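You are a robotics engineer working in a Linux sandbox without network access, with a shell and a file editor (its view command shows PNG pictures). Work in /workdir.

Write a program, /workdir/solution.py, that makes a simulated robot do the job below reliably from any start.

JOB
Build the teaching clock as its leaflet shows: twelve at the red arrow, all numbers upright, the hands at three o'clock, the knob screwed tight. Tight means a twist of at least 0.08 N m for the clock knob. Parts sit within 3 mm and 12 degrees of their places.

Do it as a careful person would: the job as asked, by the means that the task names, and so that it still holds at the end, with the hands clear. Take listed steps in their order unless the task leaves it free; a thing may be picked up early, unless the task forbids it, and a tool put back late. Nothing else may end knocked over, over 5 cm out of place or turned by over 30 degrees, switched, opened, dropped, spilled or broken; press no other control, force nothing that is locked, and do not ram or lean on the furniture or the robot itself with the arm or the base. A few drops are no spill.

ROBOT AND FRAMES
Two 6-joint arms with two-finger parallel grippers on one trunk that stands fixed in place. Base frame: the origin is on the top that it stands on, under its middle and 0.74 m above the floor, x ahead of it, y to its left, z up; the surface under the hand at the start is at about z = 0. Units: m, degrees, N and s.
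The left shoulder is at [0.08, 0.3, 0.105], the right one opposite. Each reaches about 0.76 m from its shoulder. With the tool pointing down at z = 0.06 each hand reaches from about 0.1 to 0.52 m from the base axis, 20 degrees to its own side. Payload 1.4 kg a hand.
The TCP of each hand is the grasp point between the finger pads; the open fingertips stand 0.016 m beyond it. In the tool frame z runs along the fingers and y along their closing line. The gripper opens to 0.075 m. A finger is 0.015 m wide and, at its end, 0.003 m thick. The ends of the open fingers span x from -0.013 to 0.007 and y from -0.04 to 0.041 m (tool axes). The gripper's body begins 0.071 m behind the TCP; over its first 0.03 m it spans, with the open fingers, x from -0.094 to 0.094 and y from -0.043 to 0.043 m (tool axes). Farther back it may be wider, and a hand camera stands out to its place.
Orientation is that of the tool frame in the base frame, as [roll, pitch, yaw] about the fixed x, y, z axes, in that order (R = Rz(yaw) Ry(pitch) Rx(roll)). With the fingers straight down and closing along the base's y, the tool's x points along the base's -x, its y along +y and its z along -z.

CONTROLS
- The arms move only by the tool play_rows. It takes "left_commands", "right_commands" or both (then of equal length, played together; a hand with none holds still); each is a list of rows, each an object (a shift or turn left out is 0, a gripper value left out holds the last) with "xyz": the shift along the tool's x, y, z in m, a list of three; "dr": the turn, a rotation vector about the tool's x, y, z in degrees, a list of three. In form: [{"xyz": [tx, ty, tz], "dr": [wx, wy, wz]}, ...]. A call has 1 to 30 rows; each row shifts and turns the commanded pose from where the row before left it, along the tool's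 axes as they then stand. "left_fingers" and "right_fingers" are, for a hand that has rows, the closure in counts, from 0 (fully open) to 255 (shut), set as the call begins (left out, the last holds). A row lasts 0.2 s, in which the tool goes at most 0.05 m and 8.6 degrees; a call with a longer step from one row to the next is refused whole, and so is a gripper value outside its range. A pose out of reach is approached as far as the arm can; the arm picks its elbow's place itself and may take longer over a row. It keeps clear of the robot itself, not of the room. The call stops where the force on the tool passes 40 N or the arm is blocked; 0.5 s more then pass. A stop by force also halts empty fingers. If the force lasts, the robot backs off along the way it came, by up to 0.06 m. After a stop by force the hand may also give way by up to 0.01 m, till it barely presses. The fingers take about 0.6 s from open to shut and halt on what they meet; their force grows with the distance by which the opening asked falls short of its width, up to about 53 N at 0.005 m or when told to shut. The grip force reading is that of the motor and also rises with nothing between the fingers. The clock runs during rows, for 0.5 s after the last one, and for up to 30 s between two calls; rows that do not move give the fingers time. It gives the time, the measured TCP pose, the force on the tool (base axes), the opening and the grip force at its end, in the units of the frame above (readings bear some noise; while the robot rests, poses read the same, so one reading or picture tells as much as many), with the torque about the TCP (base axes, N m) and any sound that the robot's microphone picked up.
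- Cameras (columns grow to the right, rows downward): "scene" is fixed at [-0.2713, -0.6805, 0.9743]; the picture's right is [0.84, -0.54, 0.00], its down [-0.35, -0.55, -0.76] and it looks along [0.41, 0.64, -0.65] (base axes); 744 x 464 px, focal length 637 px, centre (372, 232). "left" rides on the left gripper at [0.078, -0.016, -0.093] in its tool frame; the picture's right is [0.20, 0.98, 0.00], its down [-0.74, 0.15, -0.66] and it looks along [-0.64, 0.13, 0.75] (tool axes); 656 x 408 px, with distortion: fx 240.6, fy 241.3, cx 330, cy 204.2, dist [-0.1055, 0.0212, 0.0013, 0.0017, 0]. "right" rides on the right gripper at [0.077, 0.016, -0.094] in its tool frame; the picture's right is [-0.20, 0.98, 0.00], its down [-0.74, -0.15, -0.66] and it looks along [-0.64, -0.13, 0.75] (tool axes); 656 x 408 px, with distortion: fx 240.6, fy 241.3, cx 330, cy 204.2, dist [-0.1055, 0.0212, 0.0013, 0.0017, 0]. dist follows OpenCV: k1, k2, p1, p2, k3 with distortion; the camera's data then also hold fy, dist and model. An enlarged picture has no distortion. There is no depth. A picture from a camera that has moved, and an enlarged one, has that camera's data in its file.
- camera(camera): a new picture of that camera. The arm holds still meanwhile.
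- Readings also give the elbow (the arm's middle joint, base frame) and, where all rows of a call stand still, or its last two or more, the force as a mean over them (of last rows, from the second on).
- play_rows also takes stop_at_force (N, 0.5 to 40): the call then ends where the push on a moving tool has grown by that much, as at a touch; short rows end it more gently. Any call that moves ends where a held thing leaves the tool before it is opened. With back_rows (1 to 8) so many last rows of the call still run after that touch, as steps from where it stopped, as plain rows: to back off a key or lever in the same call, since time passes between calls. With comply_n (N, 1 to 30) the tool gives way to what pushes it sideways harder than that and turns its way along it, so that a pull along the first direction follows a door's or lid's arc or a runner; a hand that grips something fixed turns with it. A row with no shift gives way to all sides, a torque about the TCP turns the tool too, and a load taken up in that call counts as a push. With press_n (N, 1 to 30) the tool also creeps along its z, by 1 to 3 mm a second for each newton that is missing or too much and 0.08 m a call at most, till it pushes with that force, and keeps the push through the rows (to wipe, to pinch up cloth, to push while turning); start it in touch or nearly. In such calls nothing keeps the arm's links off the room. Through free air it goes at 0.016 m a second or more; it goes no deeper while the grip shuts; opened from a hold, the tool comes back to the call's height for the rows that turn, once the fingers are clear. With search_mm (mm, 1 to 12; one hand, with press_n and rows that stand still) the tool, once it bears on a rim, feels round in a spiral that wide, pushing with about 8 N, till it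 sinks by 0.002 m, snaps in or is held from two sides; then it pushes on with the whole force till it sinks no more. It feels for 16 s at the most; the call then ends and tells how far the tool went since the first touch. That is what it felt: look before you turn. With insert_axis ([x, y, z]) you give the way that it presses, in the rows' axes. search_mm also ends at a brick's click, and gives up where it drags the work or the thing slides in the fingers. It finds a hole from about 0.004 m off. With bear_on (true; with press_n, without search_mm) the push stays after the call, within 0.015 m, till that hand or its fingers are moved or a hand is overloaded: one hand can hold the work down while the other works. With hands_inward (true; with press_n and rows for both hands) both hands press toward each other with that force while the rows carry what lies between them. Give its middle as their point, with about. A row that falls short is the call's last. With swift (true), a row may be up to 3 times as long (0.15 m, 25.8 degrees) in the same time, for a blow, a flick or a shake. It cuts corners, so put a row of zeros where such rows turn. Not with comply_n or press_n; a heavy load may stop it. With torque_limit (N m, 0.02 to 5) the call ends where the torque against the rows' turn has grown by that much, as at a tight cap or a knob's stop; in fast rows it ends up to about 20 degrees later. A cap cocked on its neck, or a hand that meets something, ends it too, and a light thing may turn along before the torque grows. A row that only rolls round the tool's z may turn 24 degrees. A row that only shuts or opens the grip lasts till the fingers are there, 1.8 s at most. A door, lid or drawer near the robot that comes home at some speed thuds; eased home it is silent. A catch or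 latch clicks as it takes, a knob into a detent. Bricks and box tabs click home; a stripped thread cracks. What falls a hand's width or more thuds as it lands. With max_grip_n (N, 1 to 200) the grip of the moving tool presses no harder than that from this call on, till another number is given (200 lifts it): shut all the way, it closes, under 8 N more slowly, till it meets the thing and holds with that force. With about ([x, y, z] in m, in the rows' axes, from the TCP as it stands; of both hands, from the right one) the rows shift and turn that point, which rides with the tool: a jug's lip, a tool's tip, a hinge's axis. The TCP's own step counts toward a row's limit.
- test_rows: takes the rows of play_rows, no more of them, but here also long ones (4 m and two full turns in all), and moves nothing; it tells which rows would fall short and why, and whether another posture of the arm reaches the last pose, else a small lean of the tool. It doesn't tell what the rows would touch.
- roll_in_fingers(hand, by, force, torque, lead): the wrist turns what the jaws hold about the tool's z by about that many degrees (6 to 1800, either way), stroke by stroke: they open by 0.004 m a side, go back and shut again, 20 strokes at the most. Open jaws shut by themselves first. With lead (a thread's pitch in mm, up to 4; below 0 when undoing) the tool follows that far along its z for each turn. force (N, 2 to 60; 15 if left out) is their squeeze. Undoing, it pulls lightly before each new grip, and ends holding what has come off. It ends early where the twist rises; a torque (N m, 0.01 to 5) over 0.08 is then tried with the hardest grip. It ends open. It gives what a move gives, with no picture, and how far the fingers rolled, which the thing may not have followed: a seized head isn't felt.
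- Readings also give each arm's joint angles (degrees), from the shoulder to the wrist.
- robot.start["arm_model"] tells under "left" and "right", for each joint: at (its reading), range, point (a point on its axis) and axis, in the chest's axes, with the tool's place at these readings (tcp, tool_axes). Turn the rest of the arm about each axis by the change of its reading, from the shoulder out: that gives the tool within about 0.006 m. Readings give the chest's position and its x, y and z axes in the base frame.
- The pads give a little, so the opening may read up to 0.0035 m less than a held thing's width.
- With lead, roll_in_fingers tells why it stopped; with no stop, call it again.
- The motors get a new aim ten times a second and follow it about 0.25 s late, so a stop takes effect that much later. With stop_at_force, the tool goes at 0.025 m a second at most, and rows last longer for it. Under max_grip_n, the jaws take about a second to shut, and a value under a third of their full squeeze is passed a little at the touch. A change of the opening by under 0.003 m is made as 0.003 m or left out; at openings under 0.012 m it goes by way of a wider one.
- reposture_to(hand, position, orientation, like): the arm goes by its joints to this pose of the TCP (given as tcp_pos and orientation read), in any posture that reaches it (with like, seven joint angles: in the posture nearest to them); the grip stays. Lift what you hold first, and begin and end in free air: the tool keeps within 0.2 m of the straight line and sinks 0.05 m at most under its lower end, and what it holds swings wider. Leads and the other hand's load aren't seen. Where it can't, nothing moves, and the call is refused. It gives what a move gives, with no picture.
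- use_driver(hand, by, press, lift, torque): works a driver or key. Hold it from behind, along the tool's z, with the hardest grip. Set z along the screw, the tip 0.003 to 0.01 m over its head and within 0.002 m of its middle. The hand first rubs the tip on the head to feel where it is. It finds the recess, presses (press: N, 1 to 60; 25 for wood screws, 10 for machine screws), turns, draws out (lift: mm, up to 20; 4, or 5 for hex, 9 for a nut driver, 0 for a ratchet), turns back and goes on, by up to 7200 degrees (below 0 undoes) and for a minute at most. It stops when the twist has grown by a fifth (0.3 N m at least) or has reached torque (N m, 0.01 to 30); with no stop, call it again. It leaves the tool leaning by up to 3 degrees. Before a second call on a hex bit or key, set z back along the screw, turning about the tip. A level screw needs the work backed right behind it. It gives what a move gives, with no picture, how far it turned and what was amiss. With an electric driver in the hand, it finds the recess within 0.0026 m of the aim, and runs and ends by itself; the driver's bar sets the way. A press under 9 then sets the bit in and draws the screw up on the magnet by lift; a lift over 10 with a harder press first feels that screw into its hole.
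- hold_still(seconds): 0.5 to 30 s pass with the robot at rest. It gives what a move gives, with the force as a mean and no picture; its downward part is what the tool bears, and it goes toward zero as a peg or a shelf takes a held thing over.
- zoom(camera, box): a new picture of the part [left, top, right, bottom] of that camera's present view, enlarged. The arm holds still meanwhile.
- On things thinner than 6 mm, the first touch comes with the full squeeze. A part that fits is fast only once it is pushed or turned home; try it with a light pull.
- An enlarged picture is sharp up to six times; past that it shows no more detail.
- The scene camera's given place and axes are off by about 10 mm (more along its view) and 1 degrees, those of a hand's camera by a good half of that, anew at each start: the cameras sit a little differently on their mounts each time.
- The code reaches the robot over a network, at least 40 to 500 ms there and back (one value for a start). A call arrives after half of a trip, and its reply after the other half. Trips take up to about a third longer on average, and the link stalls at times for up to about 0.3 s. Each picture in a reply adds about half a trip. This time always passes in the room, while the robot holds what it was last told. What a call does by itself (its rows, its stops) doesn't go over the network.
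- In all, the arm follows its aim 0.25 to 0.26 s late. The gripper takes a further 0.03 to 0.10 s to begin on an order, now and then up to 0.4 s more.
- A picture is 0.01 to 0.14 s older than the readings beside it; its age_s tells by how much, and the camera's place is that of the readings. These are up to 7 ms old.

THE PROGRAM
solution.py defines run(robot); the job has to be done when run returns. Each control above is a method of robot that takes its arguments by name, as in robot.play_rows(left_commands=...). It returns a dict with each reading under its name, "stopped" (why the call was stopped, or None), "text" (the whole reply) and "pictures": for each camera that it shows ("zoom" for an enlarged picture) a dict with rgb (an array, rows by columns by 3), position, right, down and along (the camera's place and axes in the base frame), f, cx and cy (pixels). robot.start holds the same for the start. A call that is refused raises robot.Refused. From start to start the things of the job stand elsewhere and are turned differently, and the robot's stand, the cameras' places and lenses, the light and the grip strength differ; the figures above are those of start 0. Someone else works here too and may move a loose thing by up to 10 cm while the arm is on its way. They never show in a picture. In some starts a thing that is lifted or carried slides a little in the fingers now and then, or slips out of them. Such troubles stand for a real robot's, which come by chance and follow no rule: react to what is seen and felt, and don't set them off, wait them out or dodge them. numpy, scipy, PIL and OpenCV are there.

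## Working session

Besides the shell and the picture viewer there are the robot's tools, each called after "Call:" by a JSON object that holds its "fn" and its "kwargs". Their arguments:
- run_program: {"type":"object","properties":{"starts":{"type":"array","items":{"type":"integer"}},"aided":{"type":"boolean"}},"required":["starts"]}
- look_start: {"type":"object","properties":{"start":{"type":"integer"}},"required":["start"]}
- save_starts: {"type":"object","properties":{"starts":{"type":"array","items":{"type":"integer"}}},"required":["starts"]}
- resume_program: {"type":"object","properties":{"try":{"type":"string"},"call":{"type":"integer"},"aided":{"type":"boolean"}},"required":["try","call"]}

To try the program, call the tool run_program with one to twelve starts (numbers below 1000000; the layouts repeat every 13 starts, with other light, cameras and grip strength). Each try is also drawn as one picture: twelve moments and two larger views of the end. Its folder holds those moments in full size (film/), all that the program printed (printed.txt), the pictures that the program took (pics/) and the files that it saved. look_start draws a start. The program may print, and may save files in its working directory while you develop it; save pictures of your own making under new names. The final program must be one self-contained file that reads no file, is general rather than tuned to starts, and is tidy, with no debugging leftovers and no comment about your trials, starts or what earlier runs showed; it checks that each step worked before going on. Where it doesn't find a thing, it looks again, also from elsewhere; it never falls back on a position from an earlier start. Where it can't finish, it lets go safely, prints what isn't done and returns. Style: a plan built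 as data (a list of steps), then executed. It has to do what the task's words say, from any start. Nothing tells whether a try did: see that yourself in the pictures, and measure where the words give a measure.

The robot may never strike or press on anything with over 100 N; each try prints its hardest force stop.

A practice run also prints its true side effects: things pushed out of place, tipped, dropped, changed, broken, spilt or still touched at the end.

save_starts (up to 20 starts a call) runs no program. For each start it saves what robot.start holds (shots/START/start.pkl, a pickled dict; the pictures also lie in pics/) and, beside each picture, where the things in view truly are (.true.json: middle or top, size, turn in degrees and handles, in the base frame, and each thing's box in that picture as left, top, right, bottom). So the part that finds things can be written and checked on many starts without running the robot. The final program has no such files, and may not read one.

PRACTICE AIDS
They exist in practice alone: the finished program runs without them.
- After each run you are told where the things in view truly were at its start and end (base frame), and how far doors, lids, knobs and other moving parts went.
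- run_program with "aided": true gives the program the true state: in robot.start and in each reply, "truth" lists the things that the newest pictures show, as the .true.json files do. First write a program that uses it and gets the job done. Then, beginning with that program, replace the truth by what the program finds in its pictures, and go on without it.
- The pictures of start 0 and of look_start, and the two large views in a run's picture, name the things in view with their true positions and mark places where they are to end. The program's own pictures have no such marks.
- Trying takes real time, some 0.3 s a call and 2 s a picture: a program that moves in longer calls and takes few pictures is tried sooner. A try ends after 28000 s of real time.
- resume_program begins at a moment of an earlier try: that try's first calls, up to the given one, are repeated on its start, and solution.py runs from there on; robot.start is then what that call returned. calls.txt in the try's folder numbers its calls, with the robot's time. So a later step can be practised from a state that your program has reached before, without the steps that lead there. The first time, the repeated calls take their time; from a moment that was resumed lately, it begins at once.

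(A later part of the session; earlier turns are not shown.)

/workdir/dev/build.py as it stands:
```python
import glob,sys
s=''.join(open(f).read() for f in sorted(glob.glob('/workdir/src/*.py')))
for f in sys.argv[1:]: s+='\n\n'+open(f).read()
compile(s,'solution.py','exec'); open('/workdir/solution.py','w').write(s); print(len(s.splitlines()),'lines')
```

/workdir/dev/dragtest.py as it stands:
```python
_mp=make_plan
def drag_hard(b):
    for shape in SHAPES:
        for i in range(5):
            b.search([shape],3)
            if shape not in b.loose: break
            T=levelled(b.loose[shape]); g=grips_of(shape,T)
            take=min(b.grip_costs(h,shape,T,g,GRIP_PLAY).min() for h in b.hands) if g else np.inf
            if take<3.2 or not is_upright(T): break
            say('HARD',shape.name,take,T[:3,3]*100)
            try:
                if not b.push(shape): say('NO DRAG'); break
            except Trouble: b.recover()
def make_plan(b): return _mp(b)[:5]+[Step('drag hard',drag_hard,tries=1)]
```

```bash
cd /workdir; cat src/15_body.py src/60_hand.py src/65_planner.py src/70_grips.py
```

```text
# ---------------------------------------------------------------------------
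# The robot's body as balls: x, y, z and radius
# ---------------------------------------------------------------------------

def balls(start, end, radius, count):
    return lift(np.linspace(start, end, count), radius)


LINK_BALLS = [
    np.array([(0.015, 0, 0, 0.055)]),
    np.vstack([balls((0, 0, 0.06), (0, 0, 0.19), 0.038, 4), (0, 0, 0.25, 0.055)]),
    np.vstack([(-0.04, 0, 0.02, 0.052), balls((-0.06, 0, 0.07), (-0.06, 0, 0.2), 0.036, 4),
               (-0.06, 0, 0.245, 0.045)]),
    np.array([(0, 0, 0, 0.042), (0.0, 0, 0.04, 0.04), (-0.05, 0, 0.074, 0.036)]),
    np.array([(0, 0, 0, 0.042), (0, 0, 0.045, 0.04)]),
]
HAND_BALLS = np.vstack([
    balls((-0.044, -0.04, -0.092), (-0.044, 0.04, -0.092), 0.024, 3),
    balls((-0.078, -0.045, -0.085), (-0.078, 0.045, -0.085), 0.018, 4),
    balls((-0.01, -0.045, -0.085), (-0.01, 0.045, -0.085), 0.018, 4),
    balls((0.02, 0, -0.11), (0.055, 0, -0.11), 0.018, 2),
    balls((0.082, -0.016, -0.099), (0.082, 0.016, -0.099), 0.021, 2),
])
FINGER_BALLS = np.array([
    (0.0, 0.0012, 0.0135, 0.0035), (-0.006, 0.0012, 0.0135, 0.0035), (-0.011, 0.002, 0.007, 0.0035),
    (0.0, 0.002, 0.007, 0.004), (-0.002, 0.002, -0.001, 0.005), (-0.013, 0.002, -0.001, 0.005),
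    (-0.003, 0.003, -0.013, 0.008), (-0.02, 0.002, -0.011, 0.007), (-0.004, 0.008, -0.03, 0.011),
    (-0.024, 0.002, -0.03, 0.01), (-0.005, 0.012, -0.053, 0.016), (-0.031, 0.003, -0.055, 0.015),
])
MAST_BALLS = np.vstack([(0, 0, 0.01, 0.045), (0, 0, 0.055, 0.033),
                        balls((0, 0, 0.08), (-0.16, 0, 0.54), 0.024, 16),
                        balls((-0.16, 0, 0.54), (-0.16, 0, 0.66), 0.03, 4),
                        balls((-0.12, -0.025, 0.66), (-0.12, 0.025, 0.66), 0.045, 2)])


def foot_balls(side):
    x, y, _ = mount_of(side)
    return np.vstack([(x, y, 0.03, 0.05), balls((x, y - 0.075, -0.02), (x, y + 0.075, -0.02), 0.042, 5)])


FEET_BALLS = np.vstack([foot_balls(side) for side in SIDES] + [MAST_BALLS[:1]])


def hand_balls(opening):
    finger = FINGER_BALLS + (0, opening / 2, 0, 0)
    return np.vstack([HAND_BALLS, finger, finger * (1, -1, 1, 1)])


def placed(T, local):
    """Balls carried by frames T, which may be many."""
    centres = local[:, :3] @ np.swapaxes(T[..., :3, :3], -1, -2) + T[..., None, :3, 3]
    return lift(centres, local[:, 3])


def gaps(these, those):
    """For each of these balls, the distance to the nearest of those."""
    square = (these[..., :3] ** 2).sum(-1)[..., None] + (those[..., :3] ** 2).sum(-1)[..., None, :] \
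        - 2 * these[..., :3] @ np.swapaxes(those[..., :3], -1, -2)
    return (np.sqrt(np.maximum(square, 0)) - those[..., None, :, 3]).min(-1) - these[..., 3]


# ---------------------------------------------------------------------------
# One arm with its gripper and camera
# ---------------------------------------------------------------------------

ROW_SHIFT, ROW_TURN, MAX_ROWS = 0.04, 7.5 * RAD, 30
JOINT_MARGIN = 3 * RAD
MIN_BEND = 22 * RAD
GIVE = np.array([0.004, 0.004, 0.0009])  # how far a newton moves the fingers, along the tool's axes
TRAIL_GAIN = 0.2  # the share of the arm's trailing that the next move makes up for


class Trouble(Exception):
    """A step did not go as planned."""


def usable(q):
    return (joint_margin(q) > JOINT_MARGIN) & (q[..., 2] > MIN_BEND)


def between(a, b, count):
    return a + (b - a) * np.linspace(0, 1, count + 1)[:, None]


def joint_path(corners, pitch=RAD):
    legs = [between(a, b, int(abs(b - a).max() / pitch) + 1)[1:] for a, b in zip(corners, corners[1:])]
    return np.vstack([corners[0]] + legs)


def straight(start, end, count=24):
    """Poses along the straight line between two poses."""
    share = np.linspace(0, 1, count + 1)[:, None]
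    turned = Rotation.from_rotvec(share * rotvec(end[:3, :3] @ start[:3, :3].T)).as_matrix()
    return frame(turned @ start[:3, :3], between(start[:3, 3], end[:3, 3], count))


def rows_between(poses):
    return [{"xyz": step[:3].tolist(), "dr": (step[3:] / RAD).tolist()}
            for step in step_of(inv(poses[:-1]) @ poses[1:])]


def rows_through(poses, pace):
    """Rows that lead along the poses, each at most pace times the longest allowed."""
    steps = step_of(inv(poses[:-1]) @ poses[1:])
    effort = np.maximum(norm(steps[:, :3]) / ROW_SHIFT, norm(steps[:, 3:]) / ROW_TURN) / pace
    spent = np.concatenate([[0], np.cumsum(effort + 1e-9)])
    marks = np.interp(np.linspace(0, spent[-1], int(spent[-1]) + 2), spent, np.arange(len(poses)))
    index = np.minimum(marks.astype(int), len(steps) - 1)
    return rows_between(poses[index] @ nudge(steps[index] * (marks - index)[:, None]))


class Camera:
    """Takes enlarged pictures of given places and keeps their colours true."""

    def __init__(self, robot, name, calibration):
        self.robot, self.name, self.calibration = robot, name, calibration
        self.lens = robot.start["pictures"][name]
        self.balance = white_balance(View(self.lens))
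        self.calibrated = False

    def raw_pixels(self, local):
        x = local[..., :2] / np.maximum(local[..., 2:], 0.01)
        k1, k2 = self.lens.get("dist", (0, 0))[:2]
        r2 = np.minimum((x ** 2).sum(-1, keepdims=True), 4)
        return self.lens["f"] * x * (1 + k1 * r2 + k2 * r2 ** 2) + (self.lens["cx"], self.lens["cy"])

    def in_sight(self, local, border=0.0):
        size = np.array(self.lens["rgb"].shape[1::-1])
        return (abs(self.raw_pixels(local) / size - 0.5) < 0.5 - border).all(-1) & (local[..., 2] > 0.03)

    def snap(self, points=None):
        size = np.array(self.lens["rgb"].shape[1::-1])
        middle, share = size / 2, 1.0
        if points is not None:
            uv = np.clip(self.raw_pixels(apply(inv(self.eye), points)), 0, size)
            middle, share = (uv.min(0) + uv.max(0)) / 2, np.clip((np.ptp(uv, axis=0) / size).max(), 1 / 6, 1)
        half = share * size / 2
        middle = np.clip(middle, half, size - half)
        reply = self.robot.zoom(camera=self.name, box=[int(round(v)) for v in (*(middle - half), *(middle + half))])
        view = View(reply["pictures"]["zoom"], self.balance)
        view.camera = self
        self.place(view)
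        return view


class SceneCamera(Camera):
    def __init__(self, robot, calibration):
        super().__init__(robot, "scene", calibration)
        self.given = View(self.lens).given
        self.grip = np.eye(4)

    @property
    def doubt(self):
        """By what angle its rays may be off."""
        return 0.005 if self.calibrated else 0.018

    @property
    def eye(self):
        return self.given @ nudge(self.calibration.errors("scene"))

    def anchor_pose(self, view, state=None):
        return self.given @ nudge(self.calibration.errors("scene", state))

    def place(self, view):
        view.pose = self.eye


class Hand(Camera):
    def __init__(self, robot, side, calibration):
        super().__init__(robot, side, calibration)
        self.read(robot.start)
        self.aim = self.reading
        self.mount = inv(self.reading) @ View(self.lens).given
        self.grip = inv(self.mount)
        self.fingers_known = False
        self.parked = False
        self.load = None

    def read(self, reply):
        self.reply = reply
        angles = Rotation.from_euler("xyz", reply[f"{self.name}_orientation"], degrees=True)
        self.reading = frame(angles.as_matrix(), reply[f"{self.name}_tcp_pos"])
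        self.q = inverse(self.name, self.reading)
        if np.isnan(self.q).any():
            self.q = np.delete(reply[f"{self.name}_joint angles"], 2) * RAD
        self.opening = reply[f"{self.name}_grip_width"]
        self.force = np.array(reply[f"{self.name}_ft_force"])

    def real(self, q):
        return true_tool(self.name, q, self.calibration.errors(self.name))

    def solve(self, T):
        return readings_for(self.name, T, self.calibration.errors(self.name))

    def turret_toward(self, point):
        x, y, _ = point - mount_of(self.name)
        return -SIDES[self.name] * np.arctan2(y, x)

    @property
    def pose(self):
        return self.real(self.q)

    @property
    def doubt(self):
        return 0.015 if self.calibrated else 0.08

    @property
    def eye(self):
        return self.pose @ inv(self.grip)

    def anchor_pose(self, view, state=None):
        return true_tool(self.name, view.q, self.calibration.errors(self.name, state))

    def place(self, view):
        if not hasattr(view, "q"):
            q = inverse(self.name, view.given @ inv(self.mount))
            view.q = self.q = self.q if np.isnan(q).any() else q
            view.opening = self.opening
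        view.pose = self.real(view.q) @ inv(self.grip)

    def snap(self, points=None):
        """Takes the picture again as long as the arm has not come to rest."""
        for _ in range(4):
            before = self.pose
            view = super().snap(points)
            if norm((self.pose - before)[:3, 3]) < 0.002:
                break
        return view

    def body(self, q, opening=None):
        """Balls of the arm's links, and of the gripper, at readings q."""
        errors = self.calibration.errors(self.name)
        frames = [foot_error(self.name, errors) @ T for T in links(self.name, bent(q, errors))]
        arm = np.concatenate([placed(T, local) for T, local in zip(frames, LINK_BALLS)], -2)
        tool = frames[-1] @ nudge(errors[15:])
        return arm, placed(tool, hand_balls(self.opening if opening is None else opening)), tool

    def play(self, rows, opening=None, **options):
        """Plays the rows and tells why they were cut short, if they were."""
        self.parked = False
        if opening is not None:
            options[f"{self.name}_fingers"] = int(round(255 * (1 - np.clip(opening / FULL_OPENING, 0, 1))))
        for first in range(0, len(rows), MAX_ROWS):
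            part = rows[first:first + MAX_ROWS]
            self.read(self.robot.play_rows(**{f"{self.name}_commands": part}, **options))
            if self.reply["stopped"] or "out of reach" in self.reply["text"]:
                self.aim = self.reading
                return self.reply["stopped"] or "out of reach"
            for row in part:
                self.aim = self.aim @ nudge(np.concatenate([row["xyz"], np.multiply(row["dr"], RAD)]))
        self.aim = self.aim @ nudge(TRAIL_GAIN * step_of(inv(self.aim) @ self.reading))
        return None

    def wait(self, count, **options):
        return self.play([{"xyz": [0, 0, 0], "dr": [0, 0, 0]}] * count, **options)

    def press(self, force, **options):
        """Creeps straight down until the tool pushes with that force, and eases off again."""
        start, attitude = self.pose, self.aim[:3, :3]
        up = start[2, :3]
        if not self.wait(2, press_n=force, insert_axis=(-up).tolist(), **options):
            if not self.play(rows_between(straight(start, shifted(start, dz=force * GIVE @ up ** 2), 3))):
                self.aim = frame(attitude, self.reading[:3, 3])

    def poses_along(self, corners):
        poses = forward(self.name, joint_path(corners))
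        poses[0] = self.aim
        return poses

    def accepts(self, corners):
        """Whether the robot itself finds nothing against the joint lines through the corners."""
        poses = self.poses_along(corners)
        rows = rows_between(poses[np.linspace(0, len(poses) - 1, MAX_ROWS + 1).astype(int)])
        return "fall short" not in self.robot.test_rows(**{f"{self.name}_commands": rows})["text"]

    def follow(self, corners, pace=1.0, **options):
        """Goes by joint lines through the corners."""
        return self.play(rows_through(self.poses_along(corners), pace), **options)

    def glide(self, poses, pace, **options):
        """Moves in straight lines through these true poses."""
        marks = [self.aim]
        for T in poses:
            q = self.solve(T)
            marks.append(forward(self.name, q) if joint_margin(q) > 0 else self.reading @ inv(self.pose) @ T)
        rows = [row for a, b in zip(marks, marks[1:]) for row in rows_through(straight(a, b), pace)]
        return self.play(rows, **options)

    def rise(self, height, **options):
        return self.glide([shifted(self.pose, dz=height)], 0.4, **options)

    def reach(self, T, tolerance, pace=0.4, **options):
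        """Moves straight to T until the readings show the tool there."""
        for _ in range(3):
            stopped = self.glide([T], pace, **options)
            if stopped:
                raise Trouble(f"the {self.name} arm was stopped: {stopped}")
            miss = step_of(inv(self.pose) @ T)
            if norm(miss[:3]) < tolerance and norm(miss[3:]) < 15 * tolerance:
                return
        if norm(miss[:3]) > tolerance + 0.004:
            raise Trouble(f"the {self.name} hand does not get to its goal")


# ---------------------------------------------------------------------------
# Paths that touch nothing
# ---------------------------------------------------------------------------

SAFE = np.array([0.03, 0.02, 0.02, 0.08])  # to the room, to the robot itself, to low things, to the table
WIDENING = np.array([0.05, 0.05, 0.25, 0.4])  # how these gaps grow along the way out of a tight place
JOINT_COST = np.array([1.5, 1.3, 1.0, 0.6, 0.6, 0.5])


def load_balls(shape):
    """Balls that fill a part, in its own frame."""
    radius = min(shape.height / 2, 0.006)
    rim = shape.rim[::5] - (radius - shape.rounding) * shape.normals[::5]
    return lift(np.vstack([lift(rim, z) for z in {radius, shape.height - radius}]), radius + 0.001)


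def guarded_foot(side):
    """The foot, with the room that the robot's own guard keeps round it."""
    spheres = foot_balls(side)
    spheres[0, 3] += 0.028
    spheres[1:, 3] += 0.012
    return spheres


class Space:
    """The free space of one arm, as things stand."""

    def __init__(self, hand, other, room, solids, opening=None, load=None):
        self.hand, self.room, self.solids, self.opening = hand, room, solids, opening
        self.load = np.zeros((0, 4)) if load is None else load
        self.fixed = np.vstack([MAST_BALLS[:12] + (0, 0, 0, 0.008), guarded_foot(other.name)])
        self.other = np.vstack(other.body(other.q, FULL_OPENING)[:2]) + (0, 0, 0, 0.025)

    def gaps(self, q, ignore_other=False):
        """Least distances to the room, to the robot itself, to low things and to the table."""
        valid = np.isfinite(q).all(-1)
        arm, grip, tool = self.hand.body(np.nan_to_num(q), self.opening)
        every = np.concatenate([arm[..., 1:, :], grip, placed(tool, self.load)], -2)
        bulk = arm.shape[-2] - 1 + len(HAND_BALLS)
        robot = self.fixed if ignore_other else np.vstack([self.fixed, self.other])
        to_robot = np.min([gaps(every, robot).min(-1), gaps(grip, guarded_foot(self.hand.name)).min(-1),
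                           gaps(grip, arm[..., :9, :]).min(-1) + 0.015], 0)
        height = every[..., 2] - every[..., 3]
        to_things = np.full(height.shape, 0.05)
        to_things[height < 0.11] = solid_gaps(every[height < 0.11], self.solids)
        to_things[..., :bulk] = np.minimum(to_things[..., :bulk], height[..., :bulk]) - 0.004
        found = np.stack([self.room.gaps(every).min(-1), to_robot, to_things.min(-1), height.min(-1)], -1)
        return np.where(valid[..., None], found, -1.0)

    def is_free(self, q, share=1.0):
        return usable(q) & (self.gaps(q) > share * SAFE).all(-1)

    def waypoints(self, q):
        """Postures above this one and drawn in toward the arm's foot."""
        hand = self.hand
        T = hand.real(q)
        inward = unit(lift((mount_of(hand.name) - T[:3, 3])[:2], 0))
        moves = [(0, 0.03), (0, 0.06), (0.03, 0.04), (0.08, 0.06), (0.15, 0.08), (0.08, 0.0), (-0.06, 0.05)]
        near = hand.solve(np.array([shifted(T, *(back * inward + (0, 0, up))) for back, up in moves]))
        raised = q + RAD * np.array([(0, -10, 0, 0, 0, 0), (0, -15, 0, 15, 0, 0), (0, -30, 15, 5, 0, 0)])
        drawn = np.array([(q[0], shoulder * RAD, elbow * RAD, 80 * RAD, np.pi / 2, q[5])
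                          for shoulder, elbow in ((-15, 105), (5, 75))])
        return np.vstack([near, raised, drawn])

    def path(self, start, goal, random):
        """Corners of a free joint path, or None. Near its ends it may be as tight as they are."""
        ends = np.array([start, goal])
        end_gaps = self.gaps(ends) - 0.002
        end_points = forward(self.hand.name, ends)[:, :3, 3]

        def clear(q, share):
            away = norm(forward(self.hand.name, q)[:, None, :3, 3] - end_points)
            allowed = end_gaps + np.maximum(away - 0.01, 0)[..., None] * WIDENING
            return (self.gaps(q) >= np.minimum(allowed.min(1), share * SAFE)).all(-1)

        extra = np.vstack([self.waypoints(start), self.waypoints(goal)])
        for share, count in ((1.0, 0), (1.0, 60), (0.5, 200)):
            nodes = np.vstack([extra, travel_postures(random, count, ends)])
            nodes = nodes[usable(nodes)]
            nodes = np.vstack([ends, nodes[clear(nodes, share)]])
            cost = (abs(nodes[:, None] - nodes) * JOINT_COST).max(-1) + 0.15
            checked = set()
            for _ in range(150):
                before = dijkstra(cost, indices=1, return_predecessors=True)[1]
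                if before[0] < 0:
                    break
                route = [0]
                while route[-1] != 1:
                    route.append(before[route[-1]])
                for a, b in zip(route, route[1:]):
                    if (a, b) not in checked and not clear(joint_path(nodes[[a, b]], 2 * RAD), share).all():
                        cost[a, b] = cost[b, a] = np.inf
                        break
                    checked.add((a, b))
                else:
                    return nodes[route]
        return None


def travel_postures(random, count, ends):
    """Random postures with the hand high and pointing more or less down."""
    low, high = ends.min(0), ends.max(0)
    q = random.uniform((low[0] - 0.5, -0.6, 0.8, 0.6, 1.2, low[5] - 0.5),
                       (high[0] + 0.5, 0.9, 2.3, 1.5, 1.95, high[5] + 0.5), (count, 6))
    return q[abs(q[:, 1:4].sum(1) - 2.8) < 0.7]


# ---------------------------------------------------------------------------
# Ways to hold a part
# ---------------------------------------------------------------------------

PAD = np.array([-0.003, 0.0, 0.011])
TIP_CORNERS = np.array([(0.0032, 0, FINGER_END), (-0.0083, 0, FINGER_END), (-0.0285, 0, -0.01)])
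LEANS = RAD * np.array([0, 10, -10, 20, -20, 28, -30, 35, 42, -42, 47, 51])
FLATTEST_PUSH = 68 * RAD
HOVER = 0.035
GRIP_PLAY, RELEASE_PLAY = 0.016, 0.007


class Grip:
    """A pose of the tool in a part's frame, the width that it closes on, and how much it is disliked."""

    def __init__(self, pose, width, cost):
        self.pose, self.width, self.cost = pose, width, cost


def is_upright(T):
    return tilt_of(T) < 20 * RAD


def levelled(T):
    return flat(T[0, 3], T[1, 3], yaw_of(T), T[2, 3]) if is_upright(T) else T


def closing_lines(shape):
    """Directions across the part along which the fingers can close, each with its cost."""
    outline = shape.outlines[0]
    if shape in POINTERS:
        return [(angle * RAD, abs(angle) / 20) for angle in (-8, 0, 8)]
    if shape.is_round:
        return [(angle * RAD, 0.0) for angle in range(0, 180, 15)]
    if len(outline) > 8:
        return [(np.pi / 2, 0.0), (0.0, 0.8)]
    return [(np.arctan2(y, x), 0.0) for x, y in edge_normals(outline)[:len(outline) // 2]]


def grip_at(point, yaw, lean, lowest, pad=PAD):
    """The tool's pose with its pads over point and the fingers' ends at the height lowest."""
    T = tool_pose((0, 0, 0), yaw, lean)
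    return shifted(T, *(point - apply(T, pad)[:2]), lowest - apply(T, TIP_CORNERS)[:, 2].min())


def knob_grip(lean):
    return grip_at(np.zeros(2), 0.0, lean, 0.0045, PAD * (0, 1, 1))


def grips_of(shape, T=np.eye(4)):
    """Ways to take a part that rests at T."""
    heights = apply(T, shape.corners)[:, 2]
    if not is_upright(T):
        point, lowest = apply(T, shape.middle)[:2], heights.min() + max(np.ptp(heights) / 2 - 0.006, 0.001)
    else:
        point, lowest = T[:2, 3], T[2, 3] + (0.012 if shape in BLOCKS else 0.001)
    found = []
    for angle, cost in closing_lines(shape):
        x, y, z = T[:3, :2] @ heading(angle)
        width = np.ptp(shape.outlines[0] @ heading(angle))
        for side in (np.pi / 2, -np.pi / 2) if abs(z) < 0.25 else ():
            for lean in LEANS:
                if shape is KNOB and is_upright(T):
                    pose = flat(0, 0, angle + side) @ knob_grip(lean)
                else:
                    pose = inv(T) @ grip_at(point, np.arctan2(y, x) + side, lean, lowest)
                found.append(Grip(pose, width, cost + (lean / (22 * RAD)) ** 2 + 4 * abs(z)))
    return found


def best_leans(held):
    """The leans of the tool in the order in which they leave the held part upright, with its tilts."""
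    tilts = np.arccos(np.clip((tool_pose(np.zeros(3), 0.0, LEANS) @ held)[:, 2, 2], -1, 1))
    order = np.argsort(tilts)
    return LEANS[order], tilts[order]


def shun_cost(hand, q, shunned):
    """A penalty for postures near those in which something went wrong."""
    return sum(4 * np.exp(-(norm(q - failed) / 0.2) ** 2) for side, failed in shunned if side == hand.name)


def pushing_poses(random, toward, count):
    """Poses of the shut fingers with their end on the origin, most of them leaning toward that way."""
    lean = random.uniform(0, FLATTEST_PUSH, count)
    poses = tool_pose(np.zeros(3), toward + 0.5 * random.normal(size=count) ** 3, lean)
    poses = poses @ frame(turn(2, random.uniform(-np.pi, np.pi, count)))
    corners = np.vstack(finger_pieces(0.0)[:2])
    end, rest = (corners[part] @ np.swapaxes(poses[:, :3, :3], 1, 2) for part in (corners[:, 2] > 0, corners[:, 2] < 0))
    poses[:, :3, 3] = -lift(end[..., :2].mean(1), end[..., 2].min(1))
    return poses[rest[..., 2].min(1) > end[..., 2].min(1) + 0.005]


def posture_cost(space, poses, shunned=()):
    """How awkward it is to work at each of these tool poses from above; infinite where it can't be done."""
    q, above = space.hand.solve(poses), space.hand.solve(flat(0, 0, 0, HOVER) @ poses)
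    cost = np.full(q.shape[:-1], np.inf)
    good = usable(q) & usable(above) & (abs(q - above).max(-1) < 0.7)
    if good.any():
        q, above = q[good], above[good]
        gap = np.minimum(space.gaps(q, ignore_other=True), space.gaps(above, ignore_other=True))
        least, ample = np.array([0.006, 0.005, 0.0005, -0.004]), np.array([0.04, 0.03, 0.005, -0.002])
        tight = np.clip((ample - gap) / (ample - least), 0, None)
        cramped = np.clip(1 - np.minimum(joint_margin(q), joint_margin(above)) / (12 * RAD), 0, 1)
        stretched = np.clip((55 * RAD - above[:, 2]) / (25 * RAD), 0, 1.5)
        tried = shun_cost(space.hand, q, shunned)
        cost[good] = np.where((tight < 1).all(-1), tight ** 2 @ (4, 3, 2, 1) + cramped + stretched + tried, np.inf)
    return cost
```

```bash
cd /workdir; cat src/80_job.py src/82_survey.py src/90_plan.py; python dev/build.py
```

```text
# ---------------------------------------------------------------------------
# The work place: what is known of it, and moving about in it
# ---------------------------------------------------------------------------

def cube(centre, half):
    return centre + prism(box(half, half), -half / 2, half / 2)


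class Workshop:
    def __init__(self, robot):
        self.robot = robot
        self.random = np.random.default_rng(0)
        self.calibration = Calibration()
        self.hands = [Hand(robot, side, self.calibration) for side in SIDES]
        self.scene = SceneCamera(robot, self.calibration)
        arms = [part for hand in self.hands for part in hand.body(hand.q)[:2]]
        self.room = Room(np.vstack([*arms, MAST_BALLS, lift(self.scene.eye[:3, 3], 0.05)]))
        self.board_known = False
        self.loose = {}  # the poses of the parts that lie about
        self.last_seen = {}  # where parts got lost
        self.strangers = []  # colours and places of small things that were not recognised
        self.seated = []
        self.shunned = []  # postures in which something went wrong

    @property
    def board(self):
        return self.calibration.board

    def other(self, hand):
        return self.hands[hand is self.hands[0]]

    def places(self):
        return {**self.loose, **{shape: self.board @ shape.seat for shape in self.seated}}

    def lose(self, shape, point):
        self.last_seen[shape] = np.array(point[:2])
        self.loose.pop(shape, None)
        if shape in self.seated:
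            self.seated.remove(shape)

    def solids(self, without=()):
        found = board_solids(self.board) if self.board_known else []
        found += [standing_solid(apply(T, piece)) for shape, T in self.places().items() if shape not in without
                  for piece in shape.pieces]
        return found + [standing_solid(point + prism(ellipse(0.018, 0.018, 8), -0.012, 0.013))
                        for colour, point in self.strangers if colour != "grey"]

    def space(self, hand, opening=None, without=(), carrying=True):
        load = placed(hand.load[1], load_balls(hand.load[0])) if hand.load and carrying else None
        return Space(hand, self.other(hand), self.room, self.solids(without), opening, load)

    def travel(self, hand, q, opening=None, onward=None):
        """Takes the arm to the posture q; the way on from there to the posture onward has to be open too."""
        space = self.space(hand, max(hand.opening, opening or 0))
        corners = space.path(hand.q, q, self.random)
        ends = np.array([q] if onward is None else [q, onward])
        if corners is not None and space.gaps(ends)[:, 1].min() < 0.03 and not hand.accepts([*corners, *ends[1:]]):
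            corners = None
        stopped = "no free way" if corners is None else hand.follow(corners, opening=opening)
        for _ in range(2):
            if not stopped and norm(hand.pose[:3, 3] - hand.real(q)[:3, 3]) > 0.01:
                stopped = "something holds it back" if _ else hand.follow([hand.q, q])
        if stopped:
            self.shunned.append((hand.name, ends[-1]))
            raise Trouble(f"the {hand.name} arm does not get there: {stopped}")

    def park(self, hand):
        """Folds the arm up, turned away from the other one if there is room."""
        if hand.parked:
            return
        q = RAD * np.array([(turret, *folded, 90, 0) for turret in (-60, -45, -30, -15, 0, 15)
                            for folded in ((-12, 105, 75), (-22, 90, 80), (-22, 70, 80))])
        gap = np.minimum(self.space(hand).gaps(q)[:, :2], 0.045).min(1)
        best = q[np.argmax(gap - 0.0008 * np.arange(len(q)) - 0.01 * shun_cost(hand, q, self.shunned))]
        if abs(hand.q - best).max() > 5 * RAD:
            self.travel(hand, best)
        hand.parked = True

    def go(self, hand, q, opening=None, onward=None):
        """Travels, with the other arm out of the way."""
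        self.park(self.other(hand))
        self.travel(hand, q, opening, onward)

    def cover(self, view):
        """Marks everything in the view that the robot covers as hidden."""
        view.hide_balls(MAST_BALLS)
        for hand in self.hands:
            arm, grip, tool = hand.body(hand.q)
            view.hide_balls(np.vstack([arm, foot_balls(hand.name)]))
            if hand is view.camera:
                for piece in finger_pieces(hand.opening):
                    view.hide(apply(tool, piece))
                view.hide_balls(grip[:len(HAND_BALLS) - 4])
            else:
                view.hide_balls(grip)
        view.hidden = cv2.dilate(view.hidden, np.ones((5, 5), np.uint8))
        return view

    def snap(self, camera, points=None):
        return self.cover(camera.snap(points))

    def look(self, camera):
        """A whole picture, which also adds to the map of the room."""
        view = self.snap(camera)
        self.room.take(view)
        return view

    def without(self, view, shapes):
        """The view with these parts, where they are thought to be, marked as hidden too."""
        masked = copy.copy(view)
        masked.hidden, masked.slope_maps = view.hidden.copy(), {}
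        places = self.places()
        places.update({hand.load[0]: hand.pose @ hand.load[1] for hand in self.hands if hand.load})
        for shape in shapes:
            for piece in shape.pieces if shape in places else []:
                masked.hide(apply(places[shape], piece + 0.001 * unit(piece - piece.mean(0))))
        return masked

    def random_postures(self, hand, turret, count):
        """Postures in which the hand is off the table and points downward, with the poses of its camera."""
        low, high = (turret - 0.9, -0.6, 0.6, 0.0, 0.8, -1.9), (turret + 0.9, 1.3, 2.5, 1.47, 2.35, 1.9)
        q = self.random.uniform(low, high, (count, 6))
        tool = hand.real(q)
        keep = usable(q) & (tool[:, 2, 2] < -0.5) & (tool[:, 2, 3] > 0.1)
        return q[keep], tool[keep] @ inv(hand.grip)

    def best_free(self, hand, q, cost):
        """Those of the cheaper postures that are free, the best first, with their costs."""
        cost = cost + shun_cost(hand, q, self.shunned)
        order = np.argsort(cost)[:600]
        order = order[self.space(hand, FULL_OPENING).is_free(q[order], 1.2)] if len(order) else order
        return q[order], cost[order]

    def viewpoints(self, hand, points, distance):
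        """Free postures from which the hand's camera sees the points from about that far."""
        middle = points.mean(0)
        q, eye = self.random_postures(hand, hand.turret_toward(middle), 16000)
        local = np.einsum("nij,pj->npi", inv(eye), lift(points, 1.0))[..., :3]
        ray = middle - eye[:, :3, 3]
        centre = local.mean(1)
        cost = 3 * abs(np.log(norm(ray) / distance)) + 6 * (1 + unit(ray)[:, 2]) \
            + 4 * np.maximum(centre[:, 1] / norm(centre) + 0.2, 0) + 3 * (1 - hand.in_sight(local, 0.03).mean(1))
        shown = hand.in_sight(centre, 0.1)
        return self.best_free(hand, q[shown], cost[shown])

    def watch(self, points, distance):
        """Brings the better placed hand to where it sees the points, and gives that hand."""
        options = [(cost[0] + hand.parked, hand, q[0]) for hand in self.hands
                   for q, cost in [self.viewpoints(hand, points, distance)] if len(q) and hand.calibrated]
        if not options:
            raise Trouble("no hand can look there")
        _, hand, q = min(options, key=lambda option: option[0])
        self.go(hand, q, None if hand.load else FULL_OPENING)
        return hand

    def scout(self, wanted):
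        """Brings a hand to where it overlooks most of the wanted ground, and gives that hand."""
        cells = self.random.choice(wanted.size, 150, p=wanted.ravel() / wanted.sum())
        points = lift(MAP.reshape(-1, 2)[cells], 0.0)
        options = []
        for hand in self.hands:
            q, eye = self.random_postures(hand, hand.turret_toward(points[0]), 4000)
            ray = points - eye[:, None, :3, 3]
            local = ray @ eye[:, :3, :3]
            shown = hand.in_sight(local, 0.08) & (local[..., 1] < -0.12 * local[..., 2]) & (norm(ray) < 0.6)
            q, cost = self.best_free(hand, q, -(shown * np.clip(-unit(ray)[..., 2] - 0.35, 0, 0.4)).mean(1))
            options += [(cost[0] * (0.8 if hand.parked else 1), hand, q[0])] if len(q) else []
        if not options:
            raise Trouble("no hand can look round")
        _, hand, q = min(options, key=lambda option: option[0])
        self.go(hand, q, None if hand.load else FULL_OPENING)
        return hand

    def lookouts(self, wanted, count):
        """Pictures of the wanted ground: by a hand that is out already, from afar, then by scouting."""
        cameras = [hand for hand in self.hands if not hand.parked] + [self.scene]
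        for number in range(count):
            if number < len(cameras):
                camera = cameras[number]
                for hand in self.hands if camera is self.scene else []:
                    self.park(hand)
            else:
                camera = self.scout(wanted * np.where(self.room.table, 1, np.where(self.room.seen, 0.02, 0.4)))
            view = self.look(camera)
            yield view
            local = apply(inv(view.pose), lift(MAP, 0.0))
            shown = view.visible(view.pixels(local)) & (local[..., 2] > 0.03) & (norm(local) < view.f / 300)
            wanted = wanted * np.where(shown, 0.25 if camera is self.scene else 0.08, 1)


# ---------------------------------------------------------------------------
# Finding out where things are
# ---------------------------------------------------------------------------

def around(point, spread):
    """Weights on the map that fall off with the distance from the point."""
    return np.exp(-(norm(MAP - point[:2]) / spread) ** 4) + 1e-6


def is_home(shape, offset):
    """Whether a part at that offset from its seat is in its pocket, or on the post."""
    if offset is None:
        return False
    miss = step_of(offset)
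    if shape in BLOCKS:
        return norm(miss[:2]) < 0.0025 and miss[2] < 0.0025 and norm(miss[3:]) < 8 * RAD
    return norm(miss[:2]) < 0.004 and miss[2] < (0.007 if shape is KNOB else 0.003)


class Surveyor(Workshop):
    def wake(self):
        """Takes a first look from where the cameras are, then lifts the arms and folds them up."""
        if not self.room.views:
            for camera in [self.scene, *self.hands]:
                self.look(camera)
            for hand in self.hands:
                stopped = hand.follow([hand.q, hand.q - (0, 30 * RAD, 0, 0, 0, 0)], 0.8)
                if stopped:
                    raise Trouble(f"the {hand.name} arm was stopped: {stopped}")
            self.look(self.scene)
        for hand in self.hands:
            self.park(hand)

    def fit_board(self, view, guess, reach):
        reaches = [r for r in (0.025, 0.015, 0.01, 0.006, 0.004, 0.002, 0.001, 0.0007) if r <= reach]
        empty = [number for number, shape in enumerate(BLOCKS, 1) if shape not in self.seated]
        T = inv(view.pose) @ guess
        prior = near_pose(T, 0.01 + reach, 2 * RAD + 2 * reach)
        fit = fit_pose(self.without(view, SHAPES), board_model(empty), T, reaches, prior)
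        return fit if fit and fit.support > 0.55 and fit.count > 40 else None

    def see_board(self, view, guesses=()):
        """Locates the board in the view and learns from it; gives its fit, or None."""
        fit = self.fit_board(view, self.board, 0.004) if self.board_known else None
        if not fit:
            guesses = [*guesses, *spot_board(view)] + [self.board] * self.board_known
            fits = [self.fit_board(view, guess, 0.025) for guess in guesses]
            fits = [self.fit_board(view, view.pose @ rough.pose @ flat(0, 0, hours * np.pi / 6), 0.002)
                    for rough in fits if rough for hours in range(12)]
            fit = max(filter(None, fits), key=lambda found: found.support, default=None)
        if fit:
            camera = view.camera
            if not self.board_known:
                self.calibration.restart_board(view.pose @ fit.pose)
            if not self.calibration.take(lambda state: camera.anchor_pose(view, state), fit, camera.grip):
                return None
            self.board_known = True
            camera.place(view)
            self.room.clear(self.board[:3, 3], BOARD_RADIUS + 0.01)
        return fit

    def find_board(self):
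        wanted = around(self.board[:3, 3], 0.2) if self.board_known else around(np.array([0.35, 0.1]), 0.45)
        for view in self.lookouts(wanted, 8):
            for guess in spot_board(view):
                if view.camera in self.hands and not self.learn_fingers(view.camera):
                    continue
                if self.see_board(self.snap(view.camera, cube(guess[:3, 3], 0.14)), [guess]):
                    return
        raise Trouble("the board is not found")

    def learn_fingers(self, hand):
        """Finds out, once, where the fingers are in front of the hand's camera."""
        if not hand.fingers_known:
            view = hand.snap(apply(hand.pose, prism(box(0.03, 0.065), -0.03, 0.03)))
            fit = find_fingers(view, inv(hand.mount), hand.opening)
            if fit and fit.support > 0.68:
                hand.grip, hand.fingers_known = fit.pose, True
        return hand.fingers_known

    def calibrate(self, hand):
        """Looks at the board from several sides, to learn where the hand truly is."""
        visited, good = [], 0
        for distance in (0.3, 0.25, 0.2, 0.17, 0.2, 0.25, 0.3, 0.2):
            q, cost = self.viewpoints(hand, apply(self.board, lift(ellipse(0.09, 0.09, 8), BOARD_TOP)), distance)
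            for earlier in visited:
                cost = cost + 2.5 * np.exp(-(norm((q - earlier) * (1, 1, 1, 1.5, 1.5, 0.6)) / 0.7) ** 2)
            if len(q):
                self.go(hand, q[cost.argmin()], FULL_OPENING)
                visited.append(hand.q)
                good += bool(self.learn_fingers(hand) and self.see_board(self.snap(hand, cube(self.board[:3, 3], 0.13))))
                if good >= 2 and not hand.calibrated:
                    hand.calibrated = True
                    self.scene.calibrated = self.calibration.knows_scene()
                    self.room.redraw()
                if good in (1, 2, 3):
                    self.look(hand)
            if good == 5:
                break
        if not hand.calibrated:
            self.find_board()
            raise Trouble(f"the {hand.name} camera does not see the board")
        self.room.redraw()

    def level_at(self, point):
        return BOARD_TOP if norm(point[:2] - self.board[:2, 3]) < BOARD_RADIUS else 0.0

    def note(self, shape, T):
        """Notes a part's pose, and forgets what else was thought to be there."""
        point = apply(T, shape.middle)
        for other, pose in list(self.loose.items()):
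            if other is not shape and norm(apply(pose, other.middle) - point) < 0.017:
                self.lose(other, point)
        self.strangers = [(colour, place) for colour, place in self.strangers if norm(place - point) > 0.025]
        self.loose[shape] = T
        self.room.clear(point, shape.radius + 0.025)

    def unexplained(self, view, bare, colours):
        """Patches of paint on the table or the board that belong to no part whose place is known."""
        masked = self.without(view, self.seated + [hand.load[0] for hand in self.hands if hand.load])
        masked.hide(apply(self.board, lift(grown(ARROW, 0.002), DIAL_TOP)))
        for blob in find_blobs(masked, colours):
            known = [view.project(apply(T, shape.middle)) for shape, T in self.loose.items() if shape.colour == blob.colour]
            if any(norm(uv - blob.uv.mean(0)) < 0.018 * blob.scale for uv in known):
                continue
            ring = blob.uv.mean(0) + heading(np.arange(24) * 15 * RAD) * (0.5 * blob.length + 0.012) * blob.scale
            ring = ring[view.visible(ring)]
            if self.level_at(blob.middle) or (len(ring) > 5 and view.read(ring, bare).mean() > 0.3):
                yield blob

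    def identify(self, view, colours, enlarge=True):
        """Recognises the parts in the view that are not accounted for."""
        bare = np.float32(bare_table(view))
        self.strangers = [(colour, place) for colour, place in self.strangers
                          if view.read(view.project(place + 0.006 * np.eye(3)), bare).min() < 1
                          or not view.visible(view.project(place)) or view.scale(place) < 0]
        for blob in list(self.unexplained(view, bare, colours)):
            free = [shape for shape in SHAPES if shape.colour == blob.colour and shape not in self.seated
                    and not any(hand.load and hand.load[0] is shape for hand in self.hands)]
            if not free or norm(blob.middle - self.board[:3, 3]) > 0.65:
                continue
            close, patch = view, blob
            if enlarge and blob.shown > 0.6:
                close = self.snap(view.camera, cube(blob.middle, 0.02 + 0.6 * blob.length))
                patches = find_blobs(self.without(close, self.seated), [blob.colour])
                patch = min(patches, key=lambda other: norm(other.middle - blob.middle), default=None)
            if not patch:
                continue
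            best = patch.shown > 0.6 and recognise(close, patch, free, self.level_at(blob.middle))
            if best and (best[0] > 1.65 or (best[1] not in self.loose and (patch.shown > 0.95 or not enlarge))):
                self.note(best[1], close.pose @ best[2].pose)
            elif all(norm(place - blob.middle) > 0.025 for _, place in self.strangers):
                self.strangers.append((blob.colour, blob.middle))

    def search(self, shapes, count):
        """Looks round, and more closely at strangers, until these parts are found or the lookouts are spent."""
        def missing():
            return [shape for shape in shapes if shape not in self.loose and shape not in self.seated]

        wanted = 0.1 * around(self.board[:3, 3], 0.48)
        for shape in missing():
            wanted = wanted + (around(self.last_seen[shape], 0.13) if shape in self.last_seen else 0)
        lookouts, visited = self.lookouts(wanted, count), []
        for number in range(2 * count):
            if not missing():
                return
            leads = [place for colour, place in self.strangers if any(shape.colour == colour for shape in missing())
                     and all(norm(place - earlier) > 0.03 for earlier in visited)]
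            if leads and (number >= 3 or len(shapes) == 1):
                visited.append(max(leads, key=lambda place: wanted[cell_of(place)]))
                view = self.look(self.watch(cube(visited[-1], 0.03), 0.22))
            else:
                view = next(lookouts, None)
            if view:
                self.identify(view, sorted({shape.colour for shape in SHAPES if shape not in self.loose}))

    def see_part(self, view, shape):
        """Locates a loose part in the view, near where it was; tells whether that worked."""
        point = apply(self.loose[shape], shape.middle)
        others = self.without(view, [s for s in SHAPES if s is not shape and s.colour == shape.colour])
        fit = track(others, shape, self.loose[shape], 0.008)
        fit = fit and best_turn(others, shape, fit)
        if fit and fit.support > (0.6 if shape is KNOB else 0.8):
            self.note(shape, view.pose @ fit.pose)
        else:
            self.lose(shape, point)
            self.identify(view, [shape.colour], enlarge=False)
        return shape in self.loose

    def see_load(self, view, hand, sunk=0.0, fresh=False):
        """Locates the part between the fingers, whose lowest sunk metres may be hidden."""
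        shape, held = hand.load
        others = self.without(view, [s for s in self.seated if s.colour == shape.colour and s in BLOCKS])
        fit = track_held(others if shape in POINTERS else view, shape, hand.grip, held, sunk, fresh)
        if fit:
            hand.load = shape, inv(hand.grip) @ fit.pose
        return fit

    def see_seated(self, view, shape, board):
        """The pose of a part in the frame of its seat, or None if it is not seen near there."""
        seat = board.pose @ shape.seat
        model = upper_part(shape, BOARD_TOP - POCKET_FLOOR if shape in BLOCKS else 0)
        above = SHAPES[SHAPES.index(shape) + 1:] if shape in POINTERS else []
        others = self.without(view, [s for s in self.seated if s is not shape and (s.colour == shape.colour or s in above)])
        starts, tolerance = [seat], ((0.002, 0.002, 0.002), (2, 2, 10))
        if shape is KNOB:
            starts = [seat @ flat(0, 0, 0, dz) for dz in np.arange(0, 0.011, 0.001)]
            tolerance = ((0.0001, 0.0001, 0.004), 0.5)
        elif shape in POINTERS:
            starts = [seat @ frame(turn(2, spin) @ turn(0, droop)) for spin in np.arange(-40, 41, 2) * RAD
                      for droop in (0, -4 * RAD, -8 * RAD)]
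            tolerance = (0.001, (3, 1, 5))
        elif shape.is_round:
            starts = [seat @ flat(0, 0, spin) for spin in np.arange(-36, 37, 6) * RAD]
        start = max(starts, key=lambda T: edge_scores(others, model, T, np.zeros((1, 3)))[0])
        prior = near_pose(start, tolerance[0], np.multiply(tolerance[1], RAD))
        fit = fit_pose(others, model, start, [0.002, 0.001, 0.0007], prior, 12)
        return inv(seat) @ fit.pose if fit and fit.support > (0.4 if shape is KNOB else 0.5) else None

    def sight_board(self, hand, points):
        """A picture of the points by that hand, with the board's fit in it."""
        view = self.snap(hand, points)
        board = self.see_board(view)
        if not board:
            self.find_board()
            raise Trouble("the board was not seen where it had been")
        return view, board

    def sight_seated(self, shapes, hand=None):
        """How these parts sit, by that hand from where it is and, if need be, from elsewhere."""
        found = {}
        for distance in (None, 0.17, 0.22, 0.14):
            left = [shape for shape in shapes if not is_home(shape, found.get(shape))]
            if left and (distance or hand):
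                points = np.vstack([cube((self.board @ shape.seat)[:3, 3], shape.radius + 0.035) for shape in left])
                view, board = self.sight_board(self.watch(points, distance) if distance else hand, points)
                found.update({shape: self.see_seated(view, shape, board) for shape in left})
        return found


# ---------------------------------------------------------------------------
# The plan
# ---------------------------------------------------------------------------

class Step(NamedTuple):
    title: str
    action: Callable
    arguments: tuple = ()
    needs: tuple = ()  # titles of steps that must have worked
    tries: int = 3


def seating(shape, needs):
    return Step(f"put the {shape.name} in its place", Builder.seat, (shape,), needs, tries=5)


def make_plan(builder):
    wake = Step("lift the arms", Builder.wake)
    board = Step("find the board", Builder.find_board, needs=(wake.title,))
    ready = (board.title,)
    cameras = [Step(f"set the {hand.name} camera by the board", Builder.calibrate, (hand,), ready) for hand in builder.hands]
    parts = Step("look for the parts", Builder.search, (SHAPES, 6), ready)
    blocks = [seating(shape, ready) for shape in BLOCKS]
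    check = Step("check the blocks", Builder.check, needs=ready)
    hour = seating(HOUR_HAND, ready)
    minute = seating(MINUTE_HAND, (hour.title,))
    knob = seating(KNOB, (minute.title,))
    tight = Step("screw the knob tight", Builder.tighten, needs=(knob.title,))
    time = Step("set the hands to three o'clock", Builder.set_pointers, needs=(tight.title,))
    clear = Step("take the hands clear", Builder.withdraw)
    return [wake, board, *cameras, parts, *blocks, check, *blocks, hour, minute, knob, tight, time, clear]


def attempt(builder, step):
    """Tries a step as often as it allows; gives what went wrong last, or None."""
    builder.shunned.clear()
    for _ in range(step.tries):
        try:
            builder.recover()
            step.action(builder, *step.arguments)
            return None
        except (Trouble, builder.robot.Refused, np.linalg.LinAlgError) as error:
            trouble = str(error)
    return trouble


def run(robot):
    builder = Builder(robot)
    troubles = {}
    for step in make_plan(builder):
        blocked = [title for title in step.needs if troubles[title]]
        troubles[step.title] = f"could not {blocked[0]}" if blocked else attempt(builder, step)
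    for title, trouble in troubles.items():
        if trouble:
            print(f"Not done: {title} ({trouble})")
2730 lines
```

Call:
{"fn": "run_program", "kwargs": {"starts": [1]}}

```text
start 1: the program ran to its end; ended at 768 s after 449 calls; force stops 0; side effects: none; picture: runs/024_start1/film.png
truly, at the start (base frame, m): clock board middle [0.373, 0.177, 0.025], turned -92.0 degrees; number one block middle [0.072, -0.101, 0.013], turned -115.0 degrees; number two block middle [0.103, 0.185, 0.013], turned 179.0 degrees; number three block middle [0.43, -0.168, 0.013], turned -129.0 degrees; number four block middle [0.193, 0.573, 0.013], turned 125.0 degrees; number five block middle [0.167, -0.028, 0.013], turned -91.0 degrees; number six block middle [0.351, -0.006, 0.013], turned -11.0 degrees; number seven block middle [0.362, 0.621, 0.013], turned -97.0 degrees; number eight block middle [0.127, 0.063, 0.013], turned 167.0 degrees; number nine block middle [0.378, 0.384, 0.013], turned -2.0 degrees; number ten block middle [0.433, -0.018, 0.013], turned 142.0 degrees; number eleven block middle [0.203, 0.425, 0.013], turned -78.0 degrees; number twelve block middle [0.173, 0.489, 0.013], turned 24.0 degrees; hour hand middle [0.135, 0.418, 0.005], turned -153.0 degrees; minute hand middle [0.27, -0.136, 0.005], turned -64.0 degrees; clock knob middle [0.325, 0.497, 0.008], turned 32.0 degrees
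truly, at the end (base frame, m): clock board middle [0.373, 0.178, 0.025], turned -92.0 degrees; number one block middle [0.453, 0.127, 0.022], turned -92.0 degrees; number two block middle [0.417, 0.094, 0.022], turned -91.0 degrees; number three block middle [0.369, 0.082, 0.022], turned -93.0 degrees; number four block middle [0.323, 0.098, 0.022], turned -92.0 degrees; number five block middle [0.288, 0.133, 0.022], turned -92.0 degrees; number six block middle [0.278, 0.181, 0.022], turned -92.0 degrees; number seven block middle [0.292, 0.228, 0.022], turned -92.0 degrees; number eight block middle [0.327, 0.262, 0.022], turned -92.0 degrees; number nine block middle [0.376, 0.273, 0.022], turned -91.0 degrees; number ten block middle [0.423, 0.258, 0.022], turned -92.0 degrees; number eleven block middle [0.457, 0.222, 0.022], turned -92.0 degrees; number twelve block middle [0.467, 0.174, 0.022], turned -92.0 degrees; hour hand middle [0.373, 0.161, 0.024], turned 178.0 degrees; minute hand middle [0.4, 0.174, 0.033], turned -97.0 degrees; clock knob middle [0.373, 0.178, 0.048], turned -80.0 degrees
```

```bash
cd /workdir; cp solution.py tmp/fallback_024.py; python dev/build.py dev/rec.py dev/dragtest.py
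```

```text
2853 lines
```

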